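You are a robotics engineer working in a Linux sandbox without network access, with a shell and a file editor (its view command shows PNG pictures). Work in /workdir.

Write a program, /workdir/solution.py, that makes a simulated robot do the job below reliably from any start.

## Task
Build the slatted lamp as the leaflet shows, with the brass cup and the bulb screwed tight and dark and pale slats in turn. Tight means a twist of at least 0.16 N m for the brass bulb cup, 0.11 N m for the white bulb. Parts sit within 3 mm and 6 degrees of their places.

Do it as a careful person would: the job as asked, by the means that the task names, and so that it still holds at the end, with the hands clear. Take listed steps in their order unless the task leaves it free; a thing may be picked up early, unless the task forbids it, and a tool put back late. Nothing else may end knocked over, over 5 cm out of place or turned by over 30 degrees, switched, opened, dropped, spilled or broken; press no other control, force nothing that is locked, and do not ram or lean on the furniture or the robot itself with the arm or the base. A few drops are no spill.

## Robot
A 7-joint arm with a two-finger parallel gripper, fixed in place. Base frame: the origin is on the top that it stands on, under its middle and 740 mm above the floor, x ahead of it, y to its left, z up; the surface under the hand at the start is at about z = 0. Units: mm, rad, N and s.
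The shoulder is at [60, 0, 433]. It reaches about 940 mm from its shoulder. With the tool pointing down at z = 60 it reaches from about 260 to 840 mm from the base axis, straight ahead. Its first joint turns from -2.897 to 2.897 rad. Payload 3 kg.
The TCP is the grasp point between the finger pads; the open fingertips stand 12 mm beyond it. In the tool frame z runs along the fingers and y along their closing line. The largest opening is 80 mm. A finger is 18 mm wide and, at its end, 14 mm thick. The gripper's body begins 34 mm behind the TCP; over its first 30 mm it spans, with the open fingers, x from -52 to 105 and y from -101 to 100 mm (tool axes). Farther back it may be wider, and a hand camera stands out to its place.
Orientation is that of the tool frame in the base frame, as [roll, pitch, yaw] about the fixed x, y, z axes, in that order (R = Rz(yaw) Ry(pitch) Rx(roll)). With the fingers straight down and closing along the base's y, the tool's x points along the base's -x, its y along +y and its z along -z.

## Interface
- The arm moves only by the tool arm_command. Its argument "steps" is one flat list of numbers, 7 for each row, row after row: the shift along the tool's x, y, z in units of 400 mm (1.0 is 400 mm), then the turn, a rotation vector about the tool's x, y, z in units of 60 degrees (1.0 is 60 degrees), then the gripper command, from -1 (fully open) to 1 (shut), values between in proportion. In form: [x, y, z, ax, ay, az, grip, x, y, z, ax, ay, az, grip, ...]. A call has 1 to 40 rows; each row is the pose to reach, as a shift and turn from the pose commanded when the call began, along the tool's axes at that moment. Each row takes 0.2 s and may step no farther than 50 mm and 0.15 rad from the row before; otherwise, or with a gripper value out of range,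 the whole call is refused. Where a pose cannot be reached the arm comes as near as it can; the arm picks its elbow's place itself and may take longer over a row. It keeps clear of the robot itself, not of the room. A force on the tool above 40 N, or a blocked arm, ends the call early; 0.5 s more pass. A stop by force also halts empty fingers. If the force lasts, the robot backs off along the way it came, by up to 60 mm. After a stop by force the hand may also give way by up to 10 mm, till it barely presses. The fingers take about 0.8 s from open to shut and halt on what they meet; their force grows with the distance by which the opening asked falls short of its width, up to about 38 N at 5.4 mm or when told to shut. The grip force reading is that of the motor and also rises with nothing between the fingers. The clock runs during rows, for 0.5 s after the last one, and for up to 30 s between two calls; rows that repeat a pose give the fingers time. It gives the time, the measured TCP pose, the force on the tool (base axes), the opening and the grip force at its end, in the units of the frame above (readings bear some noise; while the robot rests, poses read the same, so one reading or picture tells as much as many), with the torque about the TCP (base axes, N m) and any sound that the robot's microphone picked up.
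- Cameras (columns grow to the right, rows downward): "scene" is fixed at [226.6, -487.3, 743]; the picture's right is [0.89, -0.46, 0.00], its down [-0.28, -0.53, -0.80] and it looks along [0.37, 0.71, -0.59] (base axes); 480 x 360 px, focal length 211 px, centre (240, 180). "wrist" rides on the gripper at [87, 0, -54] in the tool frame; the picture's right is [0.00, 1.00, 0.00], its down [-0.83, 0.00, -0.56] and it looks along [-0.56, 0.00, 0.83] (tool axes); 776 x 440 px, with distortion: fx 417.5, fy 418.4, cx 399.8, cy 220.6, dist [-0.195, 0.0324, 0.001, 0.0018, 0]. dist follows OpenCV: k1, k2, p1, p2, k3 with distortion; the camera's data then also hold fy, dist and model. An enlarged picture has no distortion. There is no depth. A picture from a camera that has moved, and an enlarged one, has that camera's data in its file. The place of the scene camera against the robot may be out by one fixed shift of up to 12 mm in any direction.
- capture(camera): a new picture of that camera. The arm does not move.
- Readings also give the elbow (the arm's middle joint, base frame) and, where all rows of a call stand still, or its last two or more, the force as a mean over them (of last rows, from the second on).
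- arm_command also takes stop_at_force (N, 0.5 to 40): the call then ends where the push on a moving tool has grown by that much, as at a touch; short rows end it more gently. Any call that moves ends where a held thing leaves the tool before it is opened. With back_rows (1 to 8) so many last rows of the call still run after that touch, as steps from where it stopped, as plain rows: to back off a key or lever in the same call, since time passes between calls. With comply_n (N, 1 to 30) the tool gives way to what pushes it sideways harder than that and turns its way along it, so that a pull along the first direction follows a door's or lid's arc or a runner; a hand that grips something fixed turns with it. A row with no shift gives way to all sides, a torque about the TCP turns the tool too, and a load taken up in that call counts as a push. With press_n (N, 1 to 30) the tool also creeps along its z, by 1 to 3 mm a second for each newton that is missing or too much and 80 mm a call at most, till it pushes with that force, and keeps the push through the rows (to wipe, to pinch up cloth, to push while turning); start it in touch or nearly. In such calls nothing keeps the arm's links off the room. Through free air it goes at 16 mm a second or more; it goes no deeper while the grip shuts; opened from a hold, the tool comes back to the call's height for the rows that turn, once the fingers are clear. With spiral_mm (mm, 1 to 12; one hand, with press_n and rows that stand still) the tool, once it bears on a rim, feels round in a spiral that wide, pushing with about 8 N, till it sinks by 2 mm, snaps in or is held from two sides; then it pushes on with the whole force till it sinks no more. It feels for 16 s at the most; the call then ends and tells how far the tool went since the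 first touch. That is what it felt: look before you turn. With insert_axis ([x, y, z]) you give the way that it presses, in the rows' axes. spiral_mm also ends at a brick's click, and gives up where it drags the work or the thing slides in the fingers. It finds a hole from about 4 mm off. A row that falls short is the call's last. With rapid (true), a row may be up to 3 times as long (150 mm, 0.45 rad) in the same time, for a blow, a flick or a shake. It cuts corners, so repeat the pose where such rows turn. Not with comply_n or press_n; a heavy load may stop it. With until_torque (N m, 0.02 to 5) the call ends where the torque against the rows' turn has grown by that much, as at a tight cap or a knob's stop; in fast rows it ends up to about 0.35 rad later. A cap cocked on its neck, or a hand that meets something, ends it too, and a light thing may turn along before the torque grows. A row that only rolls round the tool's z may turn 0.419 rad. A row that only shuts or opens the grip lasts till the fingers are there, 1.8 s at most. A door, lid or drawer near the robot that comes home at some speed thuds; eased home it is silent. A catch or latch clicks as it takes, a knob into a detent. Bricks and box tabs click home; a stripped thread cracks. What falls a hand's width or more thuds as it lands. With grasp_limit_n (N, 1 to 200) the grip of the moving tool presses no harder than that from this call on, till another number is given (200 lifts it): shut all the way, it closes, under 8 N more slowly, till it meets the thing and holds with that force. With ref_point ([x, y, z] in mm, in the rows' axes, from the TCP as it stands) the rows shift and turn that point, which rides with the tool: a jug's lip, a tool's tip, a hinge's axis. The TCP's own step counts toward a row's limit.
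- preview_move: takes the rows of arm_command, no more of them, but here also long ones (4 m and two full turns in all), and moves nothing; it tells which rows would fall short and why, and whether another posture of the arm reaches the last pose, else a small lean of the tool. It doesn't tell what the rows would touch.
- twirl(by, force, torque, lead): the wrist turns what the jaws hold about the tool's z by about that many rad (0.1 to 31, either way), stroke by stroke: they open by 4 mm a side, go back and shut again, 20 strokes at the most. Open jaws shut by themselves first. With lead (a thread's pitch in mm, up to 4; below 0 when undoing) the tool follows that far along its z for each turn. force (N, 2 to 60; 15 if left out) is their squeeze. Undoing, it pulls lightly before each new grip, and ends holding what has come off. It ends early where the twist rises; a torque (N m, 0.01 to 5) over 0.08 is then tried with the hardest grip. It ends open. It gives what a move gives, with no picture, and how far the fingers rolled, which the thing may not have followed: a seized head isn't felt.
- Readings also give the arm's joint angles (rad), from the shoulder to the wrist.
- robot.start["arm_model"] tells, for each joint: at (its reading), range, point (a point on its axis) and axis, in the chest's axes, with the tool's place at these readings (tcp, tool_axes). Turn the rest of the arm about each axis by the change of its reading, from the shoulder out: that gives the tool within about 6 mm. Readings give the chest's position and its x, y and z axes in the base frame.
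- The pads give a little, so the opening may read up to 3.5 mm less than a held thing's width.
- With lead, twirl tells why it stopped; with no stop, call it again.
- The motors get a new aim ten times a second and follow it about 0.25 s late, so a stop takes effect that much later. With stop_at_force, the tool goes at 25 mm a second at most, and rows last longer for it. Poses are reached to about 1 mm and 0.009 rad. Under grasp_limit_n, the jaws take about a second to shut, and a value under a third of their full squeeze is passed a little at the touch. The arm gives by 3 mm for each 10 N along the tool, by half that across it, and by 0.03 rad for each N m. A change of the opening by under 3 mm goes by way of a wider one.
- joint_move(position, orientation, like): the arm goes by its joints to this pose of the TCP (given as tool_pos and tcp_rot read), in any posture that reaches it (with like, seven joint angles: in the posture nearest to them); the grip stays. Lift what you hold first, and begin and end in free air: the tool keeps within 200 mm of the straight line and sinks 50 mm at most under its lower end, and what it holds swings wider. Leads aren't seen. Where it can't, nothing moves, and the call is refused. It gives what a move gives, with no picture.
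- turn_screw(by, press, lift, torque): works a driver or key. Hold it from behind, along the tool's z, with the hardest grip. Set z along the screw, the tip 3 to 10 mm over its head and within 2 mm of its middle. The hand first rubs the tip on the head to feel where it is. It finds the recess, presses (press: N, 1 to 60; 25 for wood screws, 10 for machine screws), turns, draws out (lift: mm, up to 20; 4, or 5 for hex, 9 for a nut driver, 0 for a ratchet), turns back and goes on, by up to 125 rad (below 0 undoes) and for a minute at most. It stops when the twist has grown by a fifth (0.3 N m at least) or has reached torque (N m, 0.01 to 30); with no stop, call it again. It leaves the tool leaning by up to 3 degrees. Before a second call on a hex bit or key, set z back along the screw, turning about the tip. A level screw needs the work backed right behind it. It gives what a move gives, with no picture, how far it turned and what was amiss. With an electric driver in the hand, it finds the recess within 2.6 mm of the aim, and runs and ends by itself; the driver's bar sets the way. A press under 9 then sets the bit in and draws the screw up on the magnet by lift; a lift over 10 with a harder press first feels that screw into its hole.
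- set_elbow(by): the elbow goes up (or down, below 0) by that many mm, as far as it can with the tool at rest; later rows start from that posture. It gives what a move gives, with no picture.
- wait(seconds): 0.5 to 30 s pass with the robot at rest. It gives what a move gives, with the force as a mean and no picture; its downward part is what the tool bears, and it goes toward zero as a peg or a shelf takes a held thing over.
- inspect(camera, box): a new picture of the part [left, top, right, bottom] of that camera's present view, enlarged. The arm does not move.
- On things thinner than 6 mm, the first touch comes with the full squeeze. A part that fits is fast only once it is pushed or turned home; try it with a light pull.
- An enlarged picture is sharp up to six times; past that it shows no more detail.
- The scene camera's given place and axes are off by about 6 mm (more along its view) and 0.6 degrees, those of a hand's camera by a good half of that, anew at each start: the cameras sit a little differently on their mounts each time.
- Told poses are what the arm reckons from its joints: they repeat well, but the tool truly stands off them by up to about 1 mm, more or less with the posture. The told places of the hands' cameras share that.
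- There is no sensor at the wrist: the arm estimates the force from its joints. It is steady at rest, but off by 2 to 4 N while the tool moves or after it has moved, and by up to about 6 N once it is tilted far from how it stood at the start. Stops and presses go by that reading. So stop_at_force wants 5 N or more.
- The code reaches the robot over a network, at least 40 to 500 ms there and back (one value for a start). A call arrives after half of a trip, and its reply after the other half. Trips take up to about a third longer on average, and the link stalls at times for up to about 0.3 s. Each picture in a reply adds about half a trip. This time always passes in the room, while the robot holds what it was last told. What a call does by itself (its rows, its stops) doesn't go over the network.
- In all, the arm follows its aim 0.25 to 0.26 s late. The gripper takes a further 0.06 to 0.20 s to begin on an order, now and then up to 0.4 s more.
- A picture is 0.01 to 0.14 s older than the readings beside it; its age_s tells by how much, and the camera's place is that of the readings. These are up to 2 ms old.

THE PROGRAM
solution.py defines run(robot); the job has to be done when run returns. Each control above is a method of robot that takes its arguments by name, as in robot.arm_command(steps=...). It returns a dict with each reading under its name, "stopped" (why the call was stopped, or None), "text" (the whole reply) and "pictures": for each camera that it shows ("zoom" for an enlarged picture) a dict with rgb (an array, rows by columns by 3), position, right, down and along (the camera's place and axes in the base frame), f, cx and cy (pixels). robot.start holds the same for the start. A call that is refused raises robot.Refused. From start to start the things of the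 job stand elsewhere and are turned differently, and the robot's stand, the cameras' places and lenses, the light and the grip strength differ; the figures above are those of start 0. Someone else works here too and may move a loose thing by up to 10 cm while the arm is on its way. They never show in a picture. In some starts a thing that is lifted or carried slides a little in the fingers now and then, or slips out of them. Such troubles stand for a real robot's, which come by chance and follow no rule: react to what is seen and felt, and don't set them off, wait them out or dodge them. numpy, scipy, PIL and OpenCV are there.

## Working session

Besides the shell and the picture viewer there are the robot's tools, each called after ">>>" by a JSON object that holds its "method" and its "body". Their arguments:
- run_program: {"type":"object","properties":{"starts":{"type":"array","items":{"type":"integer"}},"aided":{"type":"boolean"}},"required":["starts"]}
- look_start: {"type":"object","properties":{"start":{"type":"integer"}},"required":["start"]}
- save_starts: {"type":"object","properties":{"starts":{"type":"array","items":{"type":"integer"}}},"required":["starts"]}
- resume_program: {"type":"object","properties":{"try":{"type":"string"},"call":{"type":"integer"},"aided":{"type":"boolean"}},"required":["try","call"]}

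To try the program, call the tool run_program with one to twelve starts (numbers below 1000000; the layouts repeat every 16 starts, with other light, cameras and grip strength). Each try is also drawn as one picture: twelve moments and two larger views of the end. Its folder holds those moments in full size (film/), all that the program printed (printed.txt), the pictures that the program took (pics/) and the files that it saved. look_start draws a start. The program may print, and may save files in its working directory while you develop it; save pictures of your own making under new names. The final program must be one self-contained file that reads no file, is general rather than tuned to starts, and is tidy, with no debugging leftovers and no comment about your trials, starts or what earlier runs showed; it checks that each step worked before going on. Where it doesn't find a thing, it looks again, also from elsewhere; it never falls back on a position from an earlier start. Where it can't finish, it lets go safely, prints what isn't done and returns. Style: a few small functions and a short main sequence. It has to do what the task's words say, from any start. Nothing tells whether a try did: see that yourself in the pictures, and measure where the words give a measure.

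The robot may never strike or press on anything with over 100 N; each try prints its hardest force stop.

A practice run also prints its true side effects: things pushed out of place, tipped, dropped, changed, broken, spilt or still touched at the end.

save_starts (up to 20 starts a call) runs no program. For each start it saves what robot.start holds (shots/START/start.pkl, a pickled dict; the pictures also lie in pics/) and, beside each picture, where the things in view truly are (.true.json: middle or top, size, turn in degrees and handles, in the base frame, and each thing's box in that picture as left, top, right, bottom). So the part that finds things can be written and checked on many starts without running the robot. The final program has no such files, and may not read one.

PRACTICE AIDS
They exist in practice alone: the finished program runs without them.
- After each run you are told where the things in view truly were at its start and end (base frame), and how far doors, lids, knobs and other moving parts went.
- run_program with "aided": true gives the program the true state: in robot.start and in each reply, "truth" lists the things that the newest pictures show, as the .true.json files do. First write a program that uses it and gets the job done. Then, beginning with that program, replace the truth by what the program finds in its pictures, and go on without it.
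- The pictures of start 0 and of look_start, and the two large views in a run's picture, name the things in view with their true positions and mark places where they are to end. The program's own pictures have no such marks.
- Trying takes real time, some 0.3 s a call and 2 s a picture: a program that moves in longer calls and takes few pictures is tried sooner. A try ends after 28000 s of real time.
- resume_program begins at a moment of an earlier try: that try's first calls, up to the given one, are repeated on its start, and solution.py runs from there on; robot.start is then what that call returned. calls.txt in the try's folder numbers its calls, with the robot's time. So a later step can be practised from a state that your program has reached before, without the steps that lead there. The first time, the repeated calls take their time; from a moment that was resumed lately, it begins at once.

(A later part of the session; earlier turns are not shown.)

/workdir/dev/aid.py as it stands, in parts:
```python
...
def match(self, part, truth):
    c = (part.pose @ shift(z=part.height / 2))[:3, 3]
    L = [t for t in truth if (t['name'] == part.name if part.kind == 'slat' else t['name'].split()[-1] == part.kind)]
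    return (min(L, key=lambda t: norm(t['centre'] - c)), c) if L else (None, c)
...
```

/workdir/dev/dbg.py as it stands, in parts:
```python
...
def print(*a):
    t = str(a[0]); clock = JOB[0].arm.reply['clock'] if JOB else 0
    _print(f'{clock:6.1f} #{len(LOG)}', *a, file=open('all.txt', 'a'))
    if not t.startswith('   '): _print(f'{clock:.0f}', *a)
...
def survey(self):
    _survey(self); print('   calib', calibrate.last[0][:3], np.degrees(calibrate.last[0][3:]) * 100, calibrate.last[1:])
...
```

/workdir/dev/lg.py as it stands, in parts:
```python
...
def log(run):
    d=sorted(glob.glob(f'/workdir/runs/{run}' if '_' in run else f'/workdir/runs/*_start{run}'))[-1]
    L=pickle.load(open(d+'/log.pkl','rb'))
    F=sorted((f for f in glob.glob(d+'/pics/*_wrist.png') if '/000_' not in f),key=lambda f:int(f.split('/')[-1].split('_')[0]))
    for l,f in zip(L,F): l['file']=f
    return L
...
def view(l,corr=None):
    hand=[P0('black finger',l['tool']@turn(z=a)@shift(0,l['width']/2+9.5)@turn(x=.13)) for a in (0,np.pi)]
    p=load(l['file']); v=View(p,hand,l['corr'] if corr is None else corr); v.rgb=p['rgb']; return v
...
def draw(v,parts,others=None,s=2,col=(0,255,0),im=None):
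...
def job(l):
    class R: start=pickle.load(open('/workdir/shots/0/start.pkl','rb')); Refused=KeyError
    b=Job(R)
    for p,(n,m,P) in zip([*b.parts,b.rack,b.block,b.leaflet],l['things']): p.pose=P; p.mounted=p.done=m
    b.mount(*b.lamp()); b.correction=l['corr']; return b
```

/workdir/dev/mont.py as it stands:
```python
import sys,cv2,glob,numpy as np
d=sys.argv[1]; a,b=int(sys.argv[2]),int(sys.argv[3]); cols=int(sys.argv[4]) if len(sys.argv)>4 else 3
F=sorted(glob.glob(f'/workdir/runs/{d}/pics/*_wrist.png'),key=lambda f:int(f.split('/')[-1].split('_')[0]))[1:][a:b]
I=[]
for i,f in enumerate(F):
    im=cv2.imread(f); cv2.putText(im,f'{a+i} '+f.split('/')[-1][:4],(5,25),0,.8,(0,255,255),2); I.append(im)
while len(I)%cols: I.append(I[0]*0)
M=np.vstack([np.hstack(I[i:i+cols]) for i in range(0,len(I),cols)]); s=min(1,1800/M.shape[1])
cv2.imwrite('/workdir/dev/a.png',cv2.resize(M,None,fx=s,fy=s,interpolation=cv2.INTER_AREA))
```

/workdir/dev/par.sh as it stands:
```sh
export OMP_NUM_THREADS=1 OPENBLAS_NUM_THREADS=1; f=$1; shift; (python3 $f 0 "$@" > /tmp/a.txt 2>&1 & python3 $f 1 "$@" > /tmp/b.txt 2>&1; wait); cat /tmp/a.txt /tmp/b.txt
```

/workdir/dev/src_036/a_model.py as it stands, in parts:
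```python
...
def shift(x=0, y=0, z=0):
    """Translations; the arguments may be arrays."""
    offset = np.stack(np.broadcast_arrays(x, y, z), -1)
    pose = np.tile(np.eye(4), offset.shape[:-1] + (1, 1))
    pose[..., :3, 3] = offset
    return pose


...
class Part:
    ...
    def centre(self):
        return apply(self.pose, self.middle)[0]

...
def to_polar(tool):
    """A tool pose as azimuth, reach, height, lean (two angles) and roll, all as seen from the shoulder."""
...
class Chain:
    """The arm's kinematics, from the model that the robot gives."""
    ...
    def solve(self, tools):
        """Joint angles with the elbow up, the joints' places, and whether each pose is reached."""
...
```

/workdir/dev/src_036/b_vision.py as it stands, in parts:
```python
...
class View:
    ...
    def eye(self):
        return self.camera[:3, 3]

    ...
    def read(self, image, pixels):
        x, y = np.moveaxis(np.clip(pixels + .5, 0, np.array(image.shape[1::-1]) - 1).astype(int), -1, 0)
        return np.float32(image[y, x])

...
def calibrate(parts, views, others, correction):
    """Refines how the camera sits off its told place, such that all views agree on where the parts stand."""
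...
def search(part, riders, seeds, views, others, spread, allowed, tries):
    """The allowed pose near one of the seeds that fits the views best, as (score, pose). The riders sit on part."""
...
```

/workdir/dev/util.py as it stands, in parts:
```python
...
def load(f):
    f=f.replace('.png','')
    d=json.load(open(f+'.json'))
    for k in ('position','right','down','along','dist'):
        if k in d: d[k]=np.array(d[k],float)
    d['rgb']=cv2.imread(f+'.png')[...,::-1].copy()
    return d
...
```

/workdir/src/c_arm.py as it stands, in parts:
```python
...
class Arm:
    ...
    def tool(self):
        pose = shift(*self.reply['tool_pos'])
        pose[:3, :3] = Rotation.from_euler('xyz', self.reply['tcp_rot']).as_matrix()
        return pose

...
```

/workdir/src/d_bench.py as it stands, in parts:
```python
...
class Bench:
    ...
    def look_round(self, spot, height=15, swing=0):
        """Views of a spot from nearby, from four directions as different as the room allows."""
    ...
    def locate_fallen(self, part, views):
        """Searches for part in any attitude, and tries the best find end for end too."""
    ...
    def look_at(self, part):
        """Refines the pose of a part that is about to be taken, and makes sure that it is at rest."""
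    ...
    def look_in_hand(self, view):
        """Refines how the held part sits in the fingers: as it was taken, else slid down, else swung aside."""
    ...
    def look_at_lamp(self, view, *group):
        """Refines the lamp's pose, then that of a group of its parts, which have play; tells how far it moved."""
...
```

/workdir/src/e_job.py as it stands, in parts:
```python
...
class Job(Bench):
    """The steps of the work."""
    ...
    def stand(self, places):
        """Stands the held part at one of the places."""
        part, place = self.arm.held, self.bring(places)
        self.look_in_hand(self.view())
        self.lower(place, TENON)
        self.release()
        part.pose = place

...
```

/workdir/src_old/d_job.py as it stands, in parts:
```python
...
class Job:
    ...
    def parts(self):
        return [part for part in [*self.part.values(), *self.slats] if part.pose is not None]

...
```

```bash
cd /workdir && cat > dev/r256.py <<'E'
exec(open('/workdir/dev/lg.py').read())
S=pickle.load(open('/workdir/shots/256/start.pkl','rb'))
class R: start=S; Refused=KeyError
b=Job(R)
def told(p):
    T=shift(*p['position']); T[:3,:3]=Rotation.from_matrix(np.transpose([p[k] for k in ('right','down','along')])).as_matrix(); return T
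C=inv(b.arm.tool)@told(S['pictures']['wrist'])
F=sorted(glob.glob('/workdir/runs/043_start256/pics/*_wrist.png'),key=lambda f:int(f.split('/')[-1].split('_')[0]))[1:]
def ent(i,width=80): return dict(file=F[i],tool=told(load(F[i]))@inv(C),width=width,corr=b.correction)
b.arm.get_ready=lambda:None
b.overview=lambda s:[view(ent(i)) for i in range(9)]
b.look_round=lambda *a:[view(ent(i)) for i in range(9,13)]
b.survey(); print(calibrate.last)
cone=b.parts[1]
b.look_round=lambda *a:[view(ent(i,0)) for i in range(14,18)]
b.locate_fallen(cone,b.look_round()); print(cone.pose)
b.view=lambda *a:view(ent(18,66)); b.look_at(cone); print(cone.pose, ent(18)['tool'])
pickle.dump((b.correction,[p.pose for p in [*b.parts,b.rack,b.block,b.leaflet]],[ent(i,54) for i in range(len(F))]),open('/tmp/r256.pkl','wb'))
E
time python3 dev/r256.py
```

```text
   locate oak foot 0.201 (array([335.75, 273.96,   0.  ]), 0)
   locate birch hub 0.237 (array([662.73, 560.44,   0.  ]), 0)
   locate wooden rack 0.089 (array([394.85,  57.03,   0.  ]), 0)
   darkness [ 0.76 -0.52 -0.36  0.64 -0.8   0.77  0.74 -0.47]
   locate walnut cone 0.435 (array([761.98, 421.46,   0.  ]), 0)
   locate maple ball 0.374 (array([623.68,  89.63,   0.  ]), 0)
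   locate red disc 0.488 (array([541.8 , 473.06,   0.  ]), 0)
   locate cherry spool 0.196 (array([563.52, 263.74,   0.  ]), 0)
   locate brass cup 0.192 (array([500.18,  47.99,   0.  ]), 0)
   locate white bulb 0.121 (array([567.6 , 380.42,   0.  ]), 0)
   locate white leaflet 0.328 (array([911.92, 402.1 ,   1.02]), 30)
(array([ 0.36, -2.52, -5.86,  0.  , -0.  , -0.  ]), 57, np.float64(0.7975937784770637))
   locate walnut cone 0.427 (array([743.62, 445.43,   0.  ]), 0)
   locate walnut cone 0.45 (array([743.42, 445.38,   0.02]), 1)
   locate walnut cone 0.44 (array([743.46, 445.31,   0.11]), 1)
[[  0.99  -0.17   0.   743.63]
 [  0.17   0.99   0.   445.41]
 [ -0.    -0.     1.     0.  ]
 [  0.     0.     0.     1.  ]]
   look walnut cone 0.91 [-0.14 -0.99 -0.27]
[[  0.99  -0.17   0.01 743.42]
 [  0.17   0.99   0.01 444.33]
 [ -0.01  -0.01   1.    -0.27]
 [  0.     0.     0.     1.  ]] [[ -0.77  -0.6    0.22 733.26]
 [ -0.57   0.8    0.17 438.39]
 [ -0.28   0.    -0.96  59.65]
 [  0.     0.     0.     1.  ]]
real	0m35.820s
user	0m51.281s
sys	0m0.379s
```

```bash
cd /workdir && cat > dev/r256b.py <<'E'
exec(open('/workdir/dev/lg.py').read())
S=pickle.load(open('/workdir/shots/256/start.pkl','rb'))
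class R: start=S; Refused=KeyError
b=Job(R); b.correction,P,E=pickle.load(open('/tmp/r256.pkl','rb'))
for p,q in zip([*b.parts,b.rack,b.block,b.leaflet],P): p.pose=q
cone=b.parts[1]; arm=b.arm
def at(i):
    T=E[i]['tool']; arm.reply=dict(arm.reply,tool_pos=T[:3,3],tcp_rot=Rotation.from_matrix(T[:3,:3]).as_euler('xyz'),width=54)
g=E[18]['tool']@shift(z=45)@shift(0,0,0); g=shift(-.14,-.99,-.27)@g
arm.held=cone; arm.hold=arm.first_hold=inv(g)@cone.pose; print(arm.hold,b.foot.pose[:3,3])
I=[]
for i in range(19,27):
    at(i); cone.pose=arm.tool@arm.hold; v=view(E[i],b.correction); print(i,arm.tool[:3,3],'cone',cone.pose[:3,3])
    try: b.look_at_lamp(v,b.foot)
    except Mishap as m: print(m)
    b.look_in_hand(v); print('      foot',b.foot.pose[:3,3],'cone',cone.pose[:3,3])
    I.append(draw(v,[b.foot,cone],s=2)[:,500:1100])
cv2.imwrite('/workdir/dev/a.png',np.vstack([np.hstack(I[:3]),np.hstack(I[3:6])]))
E
time python3 dev/r256b.py
```

```text
[[-0.85 -0.43 -0.29  4.72]
 [-0.45  0.89  0.01 -0.84]
 [ 0.25  0.14 -0.96 15.73]
 [ 0.    0.    0.    1.  ]] [335.71 273.82   0.  ]
19 [335.35 275.83 233.01] cone [335.79 275.1  216.58]
   lamp 0.88 [0.41 0.25]
   base 0.88 [-0. -0.  0.]
   hand walnut cone [1.0, 0.62, -0.05, -0.18, -0.2, 0.65] [2.03 0.27 0.4 ] [ 0.67 -0.67  0.82]
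      foot [336.12 274.06  -0.  ] cone [337.04 276.73 216.98]
20 [335.27 273.17 217.59] cone [336.88 273.97 201.54]
   lamp 0.88 [ 1.04 -1.64]
   base 0.88 [-0.05 -0.04  0.  ]
   hand walnut cone [0.94, 0.62, 0.01, -0.11, -0.09, 0.65] [1.93 0.33 0.41] [ 0.56 -0.56 -0.81]
      foot [337.11 272.39  -0.  ] cone [336.76 273.93 201.57]
21 [335.81 269.57 216.36] cone [337.22 270.26 200.33]
   lamp 0.79 [-2.14 -8.14]
   base 0.8 [0.11 0.   0.  ]
   hand walnut cone [0.94, 0.56, -0.06, -0.16, -0.23, 0.59] [1.97 0.33 0.4 ] [ 0.51 -0.52 -0.02]
      foot [335.08 264.25  -0.  ] cone [337.25 270.29 200.33]
22 [337.83 259.85 214.55] cone [339.26 260.58 198.52]
   lamp 0.75 [-5.08 -1.68]
   base 0.74 [-0.05 -0.15  0.  ]
   hand walnut cone [1.0, -0.13, 0.04, -0.11, -0.07, 0.54] [2.   0.31 0.36] [ 0.61 -0.61 -0.34]
      foot [329.95 262.42  -0.  ] cone [339.29 260.59 198.49]
23 [328.44 260.98 212.95] cone [329.91 261.73 196.89]
   lamp 0.63 [3.01 7.69]
   base 0.89 [3.2  3.43 0.  ]
   hand walnut cone [0.87, -0.1, -0.06, -0.05, -0.19, 0.48] [1.79 0.32 0.35] [ 0.   -0.    0.64]
      foot [336.16 273.54  -0.  ] cone [329.76 261.59 196.88]
24 [328.87 265.02 217.55] cone [330.35 265.69 201.5 ]
   lamp 0.87 [0.44 0.11]
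   base 0.87 [-0.02 -0.01  0.  ]
   hand walnut cone [0.85, 0.12, 0.02, -0.01, -0.18, 0.64] [1.49 0.43 0.35] [ 0.68 -0.68  0.22]
      foot [336.58 273.64  -0.  ] cone [330.06 265.55 201.48]
25 [327.37 269.09 217.66] cone [328.49 269.88 201.59]
   lamp 0.91 [-0.21 -0.1 ]
   base 0.91 [-0.01 -0.02  0.  ]
   hand walnut cone [0.77, 0.4, 0.07, 0.07, -0.22, 0.64] [ 0.46 -0.39 -0.52] [ 0.   -0.    0.16]
      foot [336.35 273.53  -0.  ] cone [328.35 268.58 200.7 ]
26 [331.4  268.03 216.7 ] cone [332.36 267.25 199.74]
   lamp 0.88 [-0.13 -0.9 ]
   base 0.88 [0.05 0.04 0.  ]
   hand walnut cone [0.56, 0.17, 0.12, 0.02, -0.18, 0.3] [1.77 0.34 1.21] [-0.11  0.11 -0.11]
      foot [336.27 272.67  -0.  ] cone [332.77 268.7  201.48]
real	0m3.366s
user	0m5.608s
sys	0m0.144s
```

View /workdir/dev/a.png

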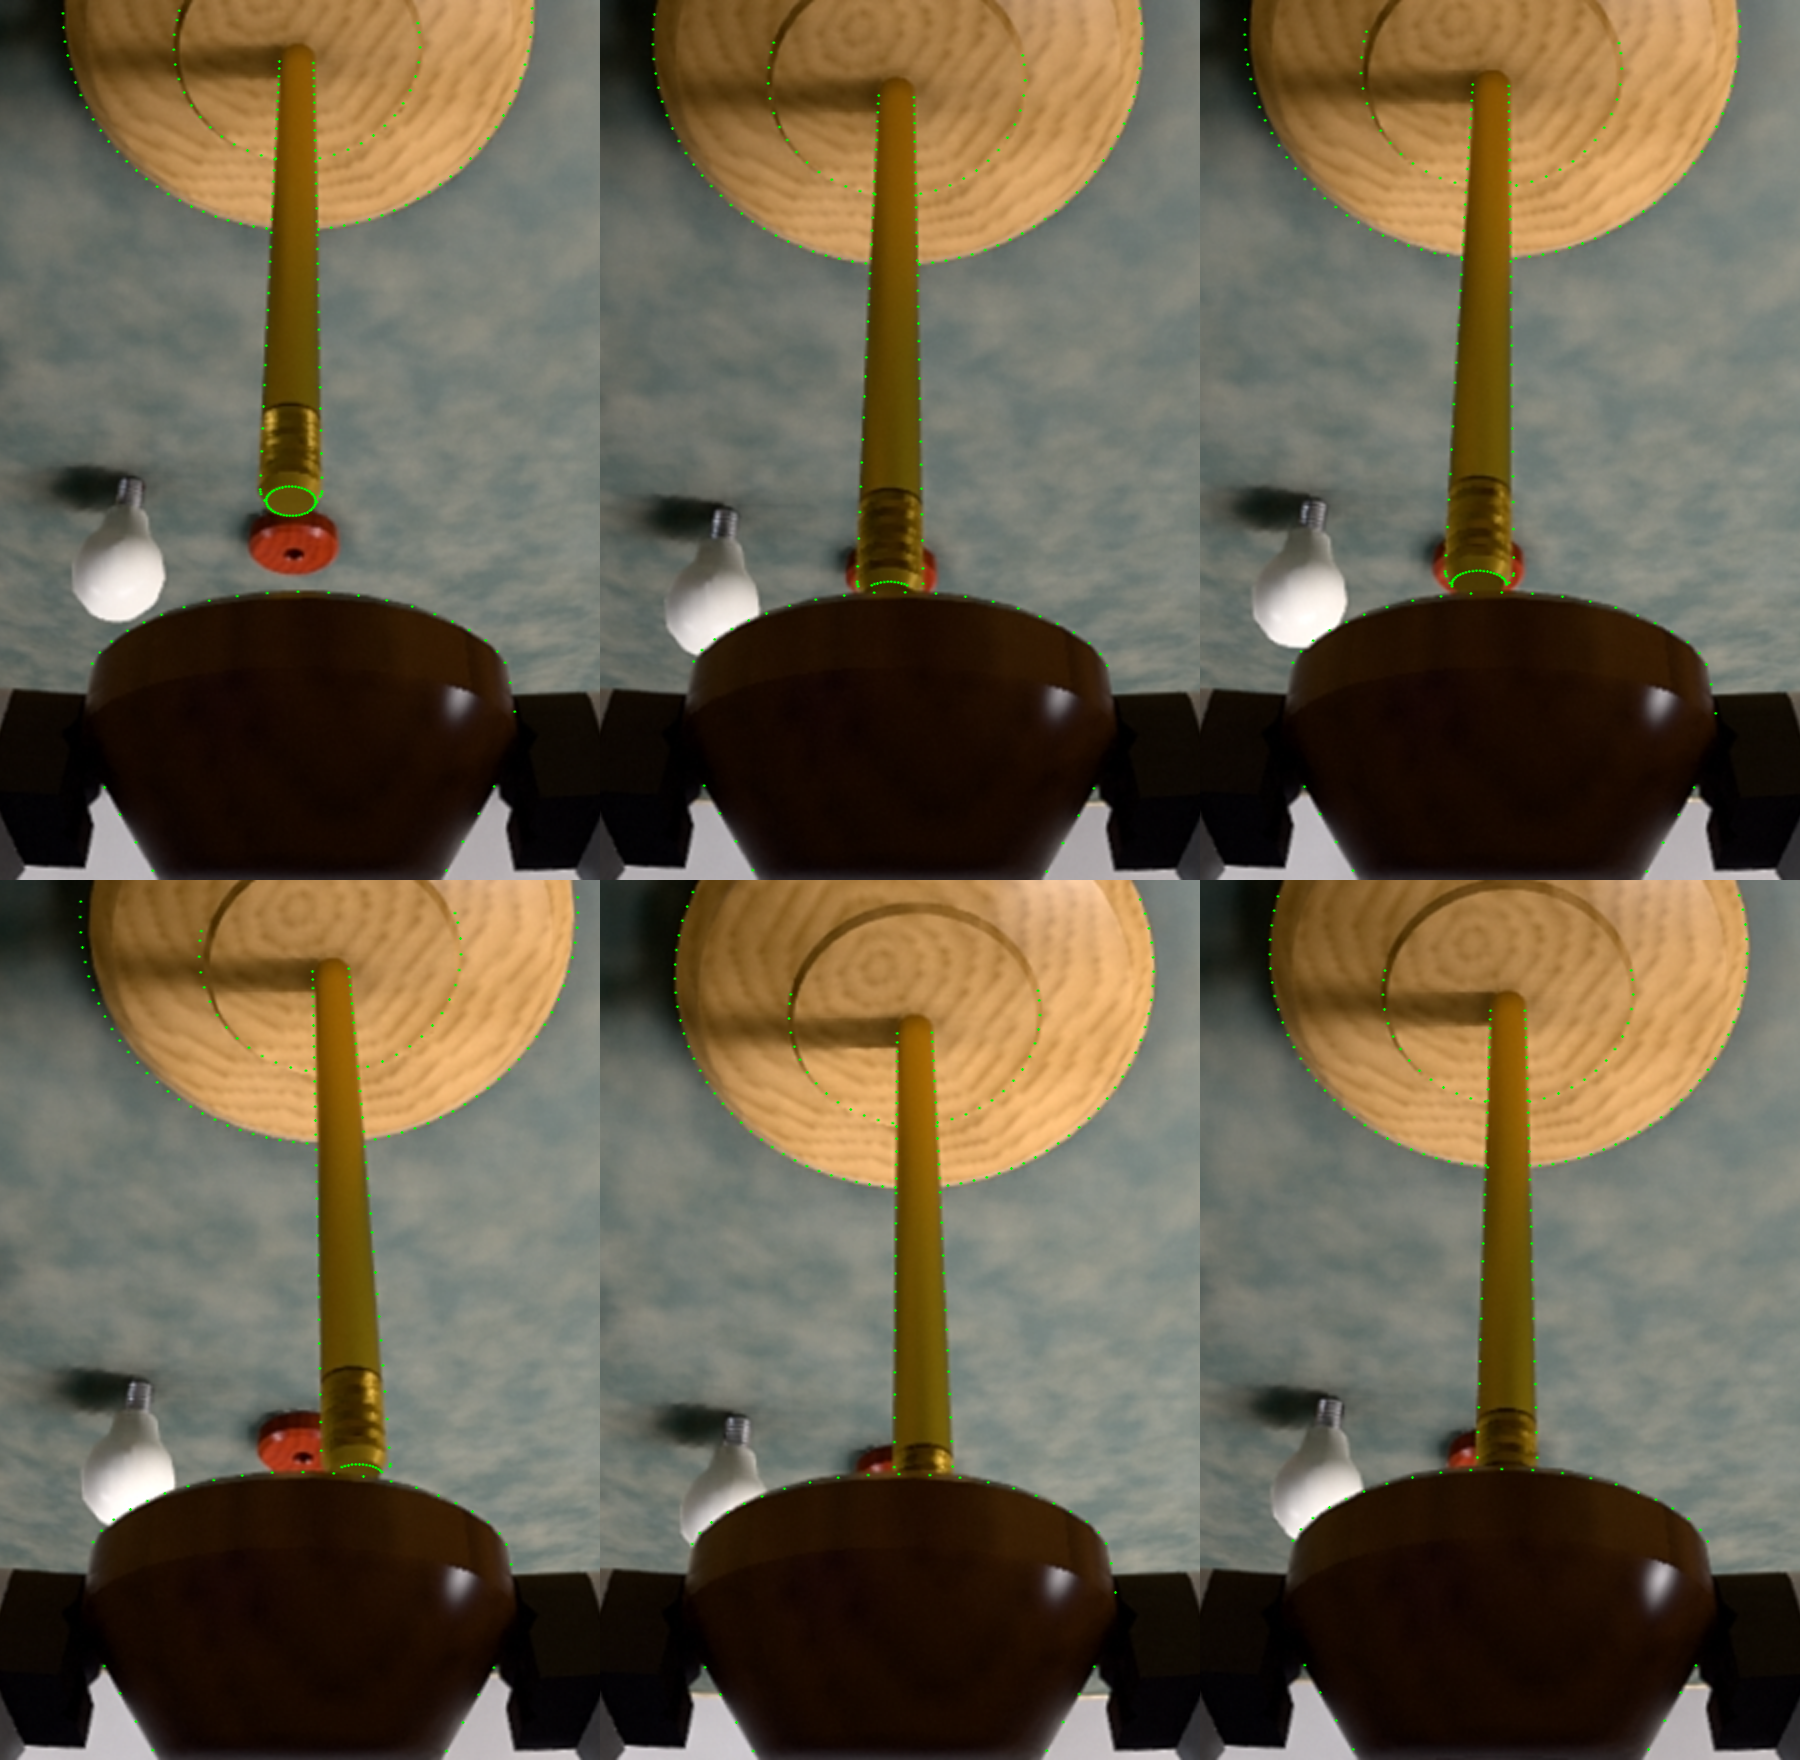

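```bash
cd /workdir && cat > /tmp/q.py <<'E'
exec(open('/workdir/dev/lg.py').read())
S=pickle.load(open('/workdir/shots/256/start.pkl','rb'))
ch=Chain(S); c,P,E=pickle.load(open('/tmp/r256.pkl','rb'))
print(ch.low,ch.high)
import json
for i in range(18,33):
    T=E[i]['tool']; q,j,ok=ch.solve(T[None]); print(i,T[:3,3],to_polar(T)[[1,3,4,5]],q[0],ok,json.load(open(E[i]['file'].replace('png','json')))['age_s'])
E
python3 /tmp/q.py; ls runs/043_start256/film; python3 - <<'E'
import cv2,glob,numpy as np
F=sorted(glob.glob('/workdir/runs/043_start256/film/*'))
print(F)
E
```

```text
[-2.86 -1.73 -2.86  0.1  -2.86 -0.58 -3.65] [2.86 1.73 2.86 3.04 2.86 3.12 2.08]
18 [733.26 438.39  59.65] [803.41   0.02  -0.28   0.06] [ 0.57  1.3   0.    1.03  0.04  0.53 -0.09] [ True] 0.112
19 [335.35 275.83 233.01] [389.75  -0.    -0.28  -0.01] [ 0.78 -0.06  0.    2.92 -0.01  0.    0.01] [ True] 0.117
20 [335.27 273.17 217.59] [387.81  -0.    -0.27  -0.  ] [ 0.78 -0.   -0.    2.92 -0.   -0.04  0.01] [ True] 0.116
21 [335.81 269.57 216.36] [385.67   0.    -0.26   0.01] [ 0.8  -0.   -0.    2.92  0.1  -0.04 -0.08] [ True] 0.126
22 [337.83 259.85 214.55] [380.41   0.01  -0.26   0.03] [ 0.86 -0.   -0.    2.92  0.44 -0.04 -0.37] [ True] 0.097
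23 [328.44 260.98 212.95] [374.39   0.    -0.27   0.01] [ 0.95 -0.01 -0.07  2.94  0.4  -0.06 -0.31] [ True] 0.113
24 [328.87 265.02 217.55] [377.53   0.    -0.27   0.01] [ 0.78 -0.02 -0.    2.95  0.01 -0.06 -0.02] [ True] 0.128
25 [327.37 269.09 217.66] [379.34   0.01  -0.28   0.02] [ 1.   -0.   -0.04  2.9   0.72 -0.05 -0.57] [ True] 0.118
26 [331.4  268.03 216.7 ] [381.44   0.    -0.27   0.02] [ 0.85 -0.01 -0.01  2.93  0.25 -0.05 -0.2 ] [ True] 0.102
27 [328.01 265.47 216.97] [377.23  -0.    -0.03   0.01] [ 0.78 -0.04 -0.    2.82 -0.    0.32 -0.01] [ True] 0.119
28 [327.09 267.47 211.6 ] [378.    -0.    -0.03   0.  ] [ 0.79 -0.01 -0.    2.82 -0.01  0.31  0.  ] [ True] 0.106
29 [332.11 267.45 213.6 ] [381.54   0.    -0.02   0.  ] [ 0.78 -0.01  0.    2.8   0.    0.33 -0.  ] [ True] 0.104
30 [330.85 270.4  212.12] [382.72   0.01  -0.03   0.01] [ 0.79 -0.01  0.    2.8   0.02  0.32 -0.03] [ True] 0.101
31 [327.17 264.9  209.87] [376.23  -0.    -0.02   0.01] [ 0.78 -0.01 -0.    2.81 -0.    0.32 -0.01] [ True] 0.122
32 [286.   192.43 353.54] [296.83  -0.04   0.14   0.33] [ 0.73 -0.62  0.    2.84 -0.05  1.06 -0.28] [ True] 0.117
00_0s.png
01_18s.png
02_66s.png
03_83s.png
04_116s.png
05_144s.png
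06_182s.png
07_218s.png
08_270s.png
09_319s.png
10_397s.png
11_446s.png
['/workdir/runs/043_start256/film/00_0s.png', '/workdir/runs/043_start256/film/01_18s.png', '/workdir/runs/043_start256/film/02_66s.png', '/workdir/runs/043_start256/film/03_83s.png', '/workdir/runs/043_start256/film/04_116s.png', '/workdir/runs/043_start256/film/05_144s.png', '/workdir/runs/043_start256/film/06_182s.png', '/workdir/runs/043_start256/film/07_218s.png', '/workdir/runs/043_start256/film/08_270s.png', '/workdir/runs/043_start256/film/09_319s.png', '/workdir/runs/043_start256/film/10_397s.png', '/workdir/runs/043_start256/film/11_446s.png']
```

```bash
cd /workdir && python3 dev/mont.py 043_start256 31 46
```

```text
(no output)
```

View /workdir/dev/a.png

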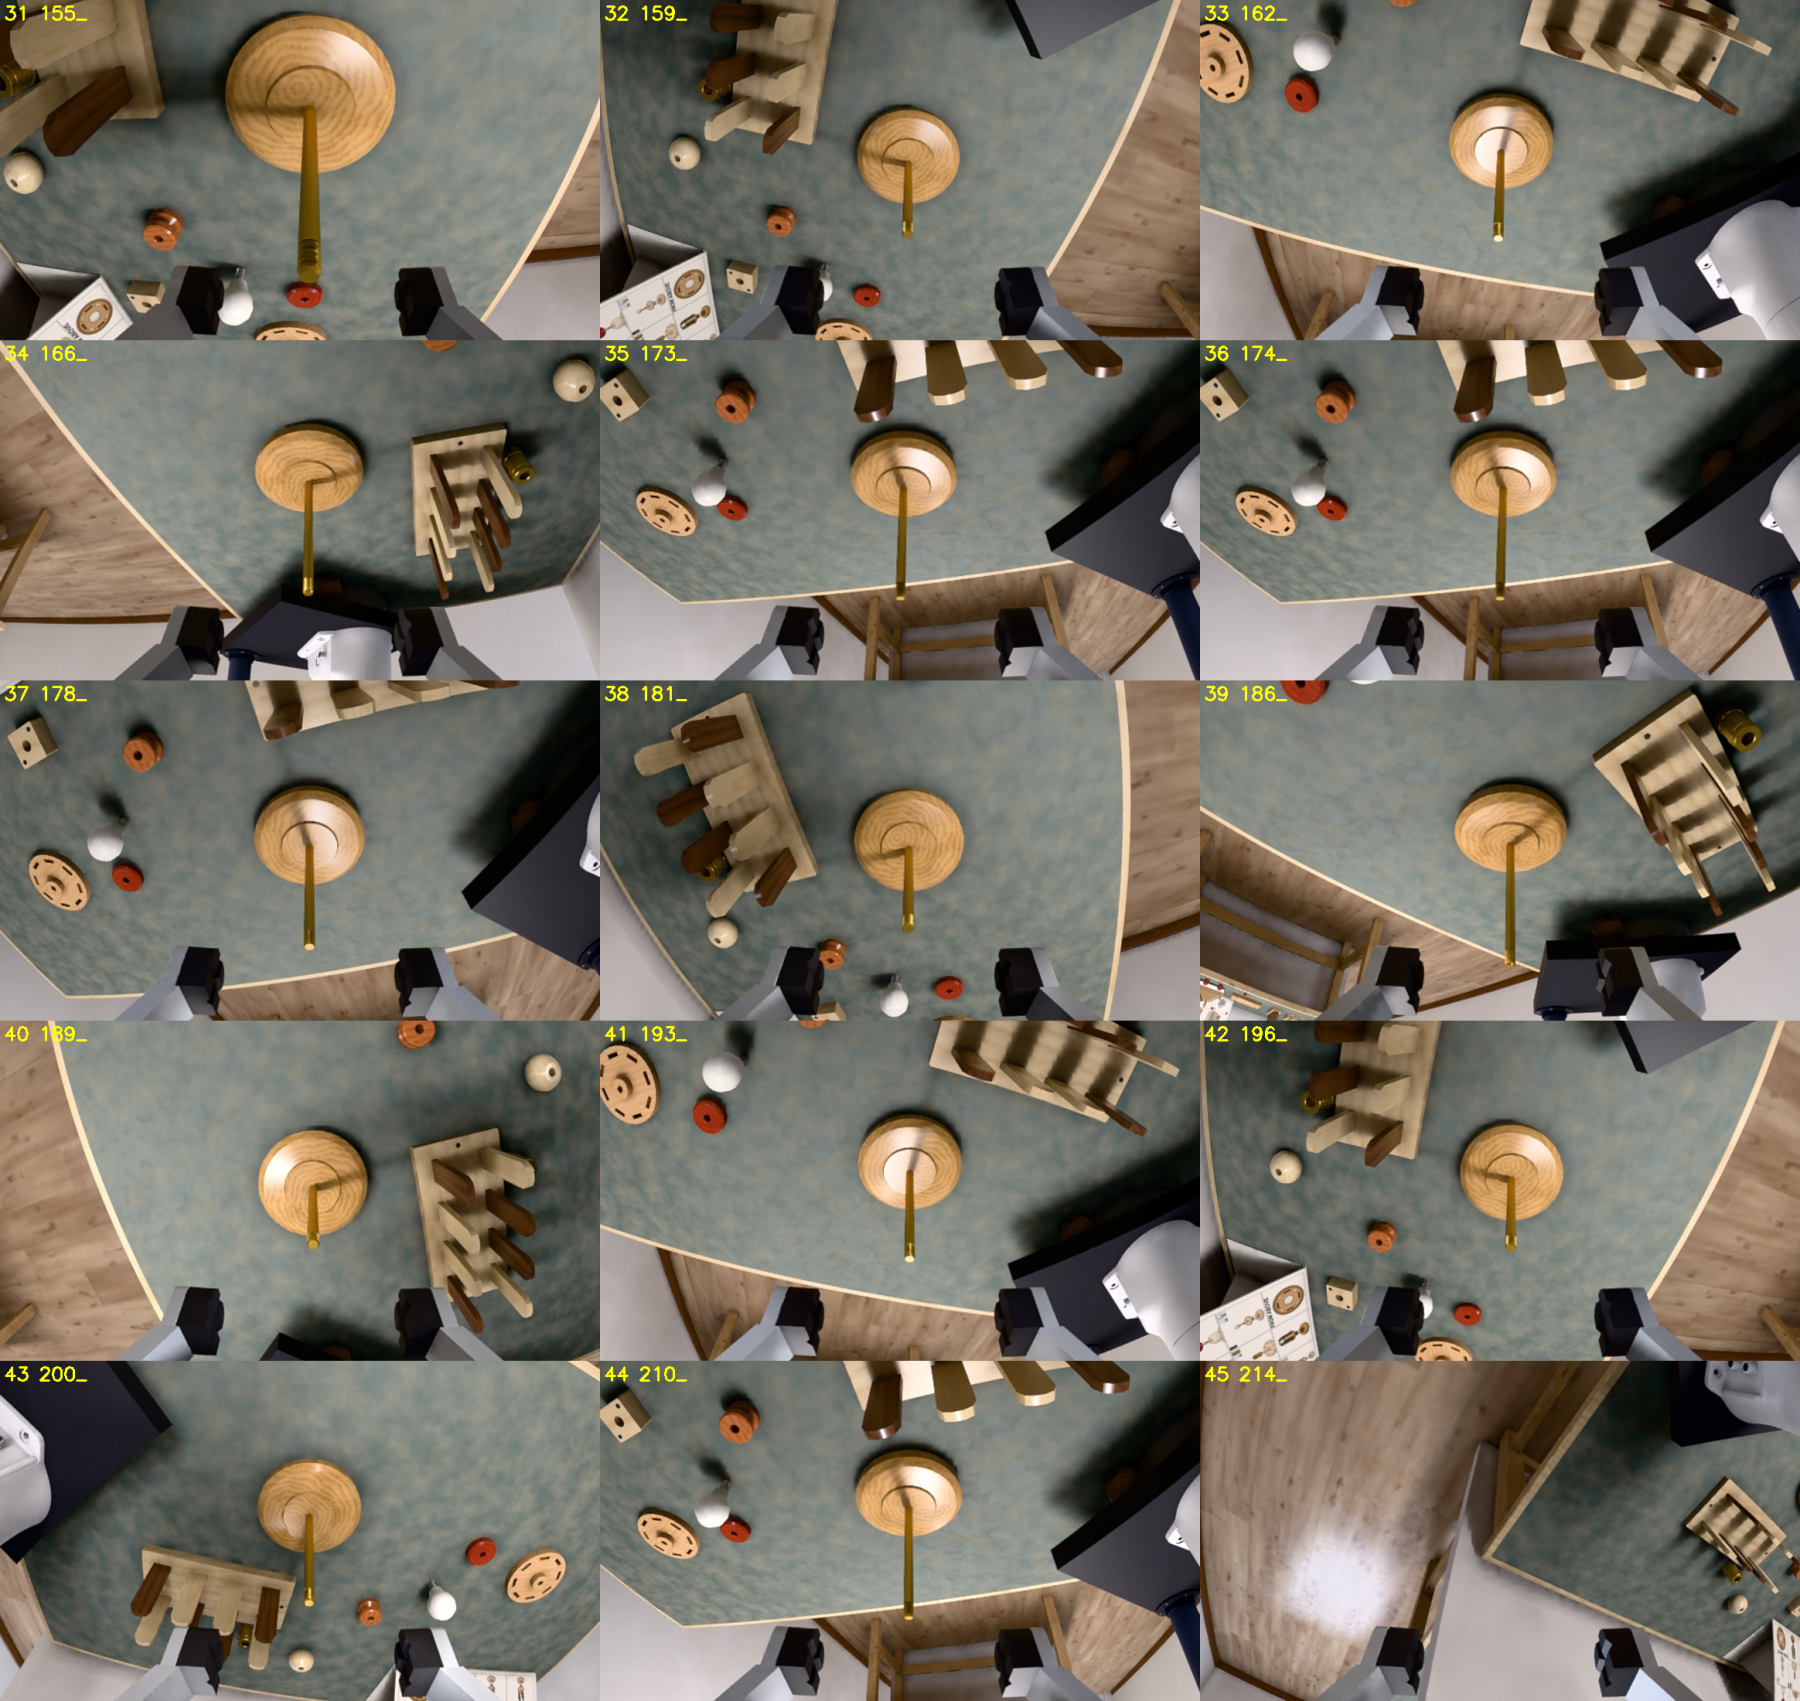

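```bash
cd /workdir
cat > dev/srch2.py <<'E'
# offline test of the slat search on all logged searches: srch2.py half [filter]
exec(open('/workdir/dev/lg.py').read())
_print=print; print=lambda *a,**k:None
def groups(run):
    L=log(run); last=0
    for line in open(f'/workdir/runs/{run}/all.txt'):
        m=re.match(r'\s*[\d.]+ #(\d+)\s+(.*)',line)
        if not m: continue
        n,text=int(m[1]),m[2]
        k=re.match(r'locate (\w+ slat)',text)
        if k and n>last:
            a=n-1
            while a>last and L[a-1]['by'][-3:]==L[n-1]['by'][-3:]: a-=1
            if n<=len(L) and n-a>1: yield a,L[a:n],k[1]
        if text.startswith('locate'): last=n
def cases(pat):
    for run in RUNS:
        for a,ls,name in groups(run):
            if re.search(pat,f'{run}:{a} {name}') and (run,a) not in SKIP: yield f'{run}:{a}',ls,name
RUNS=[r.split('/')[-1] for r in sorted(glob.glob('/workdir/runs/042*')+glob.glob('/workdir/runs/04[4-9]*')+glob.glob('/workdir/runs/05*')) if glob.glob(r+'/log.pkl')]
SKIP={('042_start252',a) for a in range(140,200)}
def setup(ls,name):
    b=job(ls[0]); T=list({tuple(t['centre']):t for l in ls if l['truth'] for t in l['truth'] if t['name']==name}.values())
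    S=[s for s in b.slats if s.name==name and not s.mounted]
    def err(s): return min([norm(s.centre-t['centre']) for t in T],default=99)
    p=max(S,key=lambda s:(norm(s.pose[:3,:3]-np.eye(3))<1e-9,abs(s.pose[2,2])<.97 and err(s)>6,min(err(s),50)))
    T=[t for t in T if all(norm(s.centre-t['centre'])>12 for s in b.slats if s is not p and s.name==name)]
    p.lost=True
    return b,p,T
if __name__=='__main__':
  for n,(tag,ls,name) in enumerate(cases(sys.argv[2] if len(sys.argv)>2 else '')):
    if n%2!=int(sys.argv[1]) and sys.argv[1]!='2': continue
    b,p,T=setup(ls,name); V=[view(l) for l in ls]; t0=time.time(); p.pose=shift(*p.centre[:2])
    s=b.locate_fallen(p,V); c=p.centre
    t=min(T,key=lambda t:norm(t['centre']-c)) if T else None
    e=norm(c-t['centre']) if t else 999
    _print('ok  ' if s and e<6 else 'none' if not s and not t else 'MISS' if not s else 'WRONG',tag,p.name,len(V),f'{time.time()-t0:.0f}s',round(s,2),'err',round(e,1),c.round() if s else '',[(t['centre'],t['tilt']) for t in T],flush=True)
E
time bash dev/par.sh dev/srch2.py | sort -k2,2V
```

```text
MISS 042_start246:71 walnut slat 4 5s 0 err 57.0  [([402.0, 38.0, 20.0], 90)]
MISS 042_start246:75 walnut slat 9 10s 0 err 57.0  [([402.0, 38.0, 20.0], 90)]
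MISS 042_start246:84 walnut slat 4 6s 0 err 57.0  [([402.0, 38.0, 20.0], 90)]
MISS 042_start246:88 walnut slat 8 8s 0 err 57.0  [([402.0, 38.0, 20.0], 90)]
MISS 042_start246:96 walnut slat 4 7s 0 err 57.0  [([402.0, 38.0, 20.0], 90)]
MISS 042_start246:100 walnut slat 7 7s 0 err 57.0  [([402.0, 38.0, 20.0], 90)]
MISS 042_start249:91 walnut slat 4 4s 0 err 37.5  [([593.0, 327.0, 20.0], 90)]
WRONG 042_start250:74 maple slat 4 6s 0.25 err 347.0 [ 199. -146.   54.] [([205.0, 201.0, 62.0], 0)]
MISS 042_start250:78 maple slat 4 3s 0 err 347.0  [([205.0, 201.0, 62.0], 0)]
MISS 042_start250:91 maple slat 4 4s 0 err 4.6  [([205.0, 140.0, 62.0], 0)]
MISS 042_start251:93 maple slat 4 4s 0 err 4.5  [([350.0, -152.0, 62.0], 0)]
MISS 042_start251:106 maple slat 4 3s 0 err 4.7  [([350.0, -152.0, 62.0], 0)]
WRONG 042_start251:110 maple slat 4 6s 0.17 err 376.9 [194. 191.  73.] [([350.0, -152.0, 62.0], 0)]
MISS 042_start251:114 maple slat 4 4s 0 err 376.7  [([350.0, -152.0, 62.0], 0)]
MISS 042_start251:118 maple slat 9 9s 0 err 376.7  [([350.0, -152.0, 62.0], 0)]
WRONG 042_start251:127 maple slat 4 5s 0.14 err 367.3 [192. 179.  77.] [([350.0, -152.0, 62.0], 0)]
MISS 042_start251:131 maple slat 4 4s 0 err 367.0  [([350.0, -152.0, 62.0], 0)]
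WRONG 042_start251:144 maple slat 4 7s 0.17 err 356.1 [197. 169.  85.] [([350.0, -152.0, 62.0], 0)]
MISS 042_start252:83 maple slat 4 3s 0 err 4.9  [([750.0, 255.0, 62.0], 0)]
WRONG 042_start252:87 maple slat 9 13s 0.12 err 666.4 [147. 518. 169.] [([750.0, 255.0, 62.0], 0)]
MISS 042_start252:96 maple slat 4 4s 0 err 4.9  [([750.0, 255.0, 62.0], 0)]
WRONG 042_start252:100 maple slat 9 12s 0.19 err 695.5 [115. 520. 165.] [([750.0, 255.0, 62.0], 0)]
MISS 042_start252:109 maple slat 4 3s 0 err 4.9  [([750.0, 255.0, 62.0], 0)]
WRONG 042_start252:113 maple slat 9 11s 0.16 err 698.9 [111. 518. 169.] [([750.0, 255.0, 62.0], 0)]
WRONG 042_start252:122 maple slat 4 5s 0.12 err 666.2 [146. 519. 161.] [([750.0, 255.0, 62.0], 0)]
WRONG 042_start252:139 maple slat 4 5s 0.11 err 666.1 [147. 519. 165.] [([750.0, 255.0, 62.0], 0)]
MISS 042_start253:66 walnut slat 4 4s 0 err 131.7  [([371.0, -347.0, 176.0], 90)]
MISS 042_start253:70 walnut slat 9 10s 0 err 131.7  [([371.0, -347.0, 176.0], 90)]
MISS 042_start253:79 walnut slat 4 6s 0 err 131.7  [([371.0, -347.0, 176.0], 90)]
MISS 042_start253:83 walnut slat 9 12s 0 err 131.7  [([371.0, -347.0, 176.0], 90)]
MISS 042_start253:92 walnut slat 4 7s 0 err 131.7  [([371.0, -347.0, 176.0], 90)]
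MISS 042_start253:96 walnut slat 9 16s 0 err 131.7  [([371.0, -347.0, 176.0], 90)]
WRONG 042_start254:66 maple slat 4 6s 0.31 err 434.7 [287. 173.  18.] [([190.0, -248.0, 62.0], 8)]
MISS 042_start254:74 maple slat 4 4s 0 err 6.7  [([190.0, -248.0, 62.0], 8)]
MISS 042_start254:78 maple slat 9 12s 0 err 6.7  [([190.0, -248.0, 62.0], 8)]
MISS 042_start254:87 maple slat 4 7s 0 err 6.7  [([190.0, -248.0, 62.0], 8)]
WRONG 042_start254:91 maple slat 9 14s 0.1 err 940.0 [1054.  119.   20.] [([190.0, -248.0, 62.0], 8)]
MISS 042_start254:100 maple slat 2 2s 0 err 930.5  [([190.0, -248.0, 62.0], 8)]
MISS 042_start254:102 maple slat 4 7s 0 err 930.5  [([190.0, -248.0, 62.0], 8)]
MISS 042_start254:106 maple slat 9 13s 0 err 930.5  [([190.0, -248.0, 62.0], 8)]
ok   042_start244:60 walnut slat 4 7s 0.3 err 0.6 [610. 534.   4.] [([610.0, 534.0, 4.0], 90)]
ok   042_start244:64 walnut slat 4 7s 0.24 err 0.6 [650. 425.  62.] [([650.0, 425.0, 62.0], 0)]
ok   042_start244:94 walnut slat 4 6s 0.4 err 0.5 [610. 534.   4.] [([610.0, 534.0, 4.0], 90)]
ok   042_start244:98 walnut slat 4 8s 0.41 err 0.4 [610. 534.   4.] [([610.0, 534.0, 4.0], 90)]
ok   042_start244:102 walnut slat 4 8s 0.42 err 0.5 [610. 534.   4.] [([610.0, 534.0, 4.0], 90)]
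ok   042_start244:106 walnut slat 4 6s 0.41 err 0.3 [610. 534.   4.] [([610.0, 534.0, 4.0], 90)]
ok   042_start244:110 walnut slat 4 6s 0.42 err 0.4 [610. 534.   4.] [([610.0, 534.0, 4.0], 90)]
ok   042_start244:114 walnut slat 4 7s 0.39 err 0.4 [610. 534.   4.] [([610.0, 534.0, 4.0], 90)]
ok   042_start246:62 walnut slat 4 6s 0.23 err 1.4 [515. 415.   4.] [([515.0, 414.0, 4.0], 90)]
ok   042_start246:66 walnut slat 4 6s 0.24 err 1.3 [515. 415.   5.] [([515.0, 414.0, 4.0], 90)]
ok   042_start247:81 walnut slat 4 10s 0.23 err 1.5 [ 280. -250.    5.] [([279.0, -250.0, 4.0], 90)]
ok   042_start247:86 walnut slat 4 9s 0.21 err 1.1 [ 129. -266.   16.] [([128.0, -265.0, 17.0], 103)]
ok   042_start247:91 walnut slat 4 8s 0.38 err 0.7 [   6. -526.    4.] [([6.0, -525.0, 4.0], 90)]
ok   042_start247:102 walnut slat 4 8s 0.26 err 0.8 [443.  13.   4.] [([443.0, 14.0, 4.0], 90)]
ok   042_start247:107 walnut slat 4 10s 0.37 err 1.1 [526.  14.   5.] [([525.0, 14.0, 4.0], 90)]
ok   042_start248:107 walnut slat 4 7s 0.21 err 1.7 [388. -32.   4.] [([386.0, -32.0, 4.0], 90)]
ok   042_start248:120 walnut slat 4 8s 0.24 err 1.1 [ 597. -103.    4.] [([596.0, -104.0, 4.0], 90)]
ok   042_start249:78 walnut slat 4 7s 0.1 err 1.3 [592. 327.  20.] [([593.0, 327.0, 20.0], 90)]
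ok   042_start249:82 walnut slat 4 8s 0.21 err 0.7 [540. 297.  62.] [([540.0, 298.0, 62.0], 8)]
ok   042_start249:87 walnut slat 4 7s 0.25 err 0.5 [798. 289.  13.] [([798.0, 289.0, 13.0], 99)]
ok   042_start249:104 walnut slat 4 6s 0.37 err 0.8 [646.  66.   5.] [([646.0, 66.0, 4.0], 90)]
ok   042_start249:117 walnut slat 4 8s 0.38 err 0.7 [564.  85.   4.] [([564.0, 86.0, 4.0], 90)]
ok   042_start249:126 walnut slat 4 9s 0.25 err 0.6 [476. 348.  15.] [([476.0, 348.0, 15.0], 100)]
ok   042_start249:131 walnut slat 4 8s 0.26 err 0.6 [476. 348.  15.] [([476.0, 348.0, 15.0], 100)]
ok   042_start249:136 walnut slat 4 7s 0.31 err 0.9 [429. 186.   4.] [([429.0, 187.0, 4.0], 90)]
ok   042_start249:140 maple slat 4 6s 0.08 err 0.8 [540. 381.  62.] [([540.0, 382.0, 62.0], 8)]
ok   042_start249:145 walnut slat 4 6s 0.32 err 0.8 [444.  85.   5.] [([444.0, 85.0, 4.0], 90)]
ok   042_start249:160 maple slat 4 6s 0.15 err 0.5 [711. 319.  66.] [([711.0, 319.0, 66.0], 18)]
ok   042_start249:169 maple slat 4 6s 0.08 err 0.7 [720. 304.  62.] [([720.0, 305.0, 62.0], 0)]
ok   042_start250:82 maple slat 9 10s 0.09 err 0.9 [205. 200.  62.] [([205.0, 201.0, 62.0], 0)]
ok   042_start250:95 maple slat 4 7s 0.15 err 0.9 [204. 140.  62.] [([205.0, 140.0, 62.0], 0)]
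ok   042_start250:104 maple slat 4 7s 0.25 err 0.9 [227. 308.  16.] [([228.0, 308.0, 17.0], 76)]
ok   042_start250:108 maple slat 4 6s 0.11 err 0.7 [204. 140.  62.] [([205.0, 140.0, 62.0], 0)]
ok   042_start250:117 maple slat 4 6s 0.28 err 1.2 [363. 434.   4.] [([364.0, 435.0, 4.0], 90)]
ok   042_start251:80 maple slat 4 6s 0.13 err 0.6 [ 357. -243.   62.] [([357.0, -243.0, 62.0], 0)]
ok   042_start251:97 maple slat 9 12s 0.08 err 1.7 [ 349. -153.   63.] [([350.0, -152.0, 62.0], 0)]
ok   042_start251:135 maple slat 9 11s 0.08 err 1.8 [ 349. -153.   63.] [([350.0, -152.0, 62.0], 0)]
ok   042_start251:148 maple slat 4 6s 0.07 err 5.0 [ 349. -157.   62.] [([350.0, -152.0, 62.0], 0)]
ok   042_start252:62 walnut slat 4 6s 0.17 err 0.8 [750. 324.  62.] [([750.0, 325.0, 62.0], 0)]
ok   042_start254:62 walnut slat 4 8s 0.17 err 1.1 [ 189. -280.   65.] [([188.0, -281.0, 65.0], 34)]
ok   042_start254:70 maple slat 4 4s 0.06 err 5.1 [ 194. -244.   63.] [([190.0, -248.0, 62.0], 8)]
real	5m35.729s
user	9m54.840s
sys	0m12.409s
```

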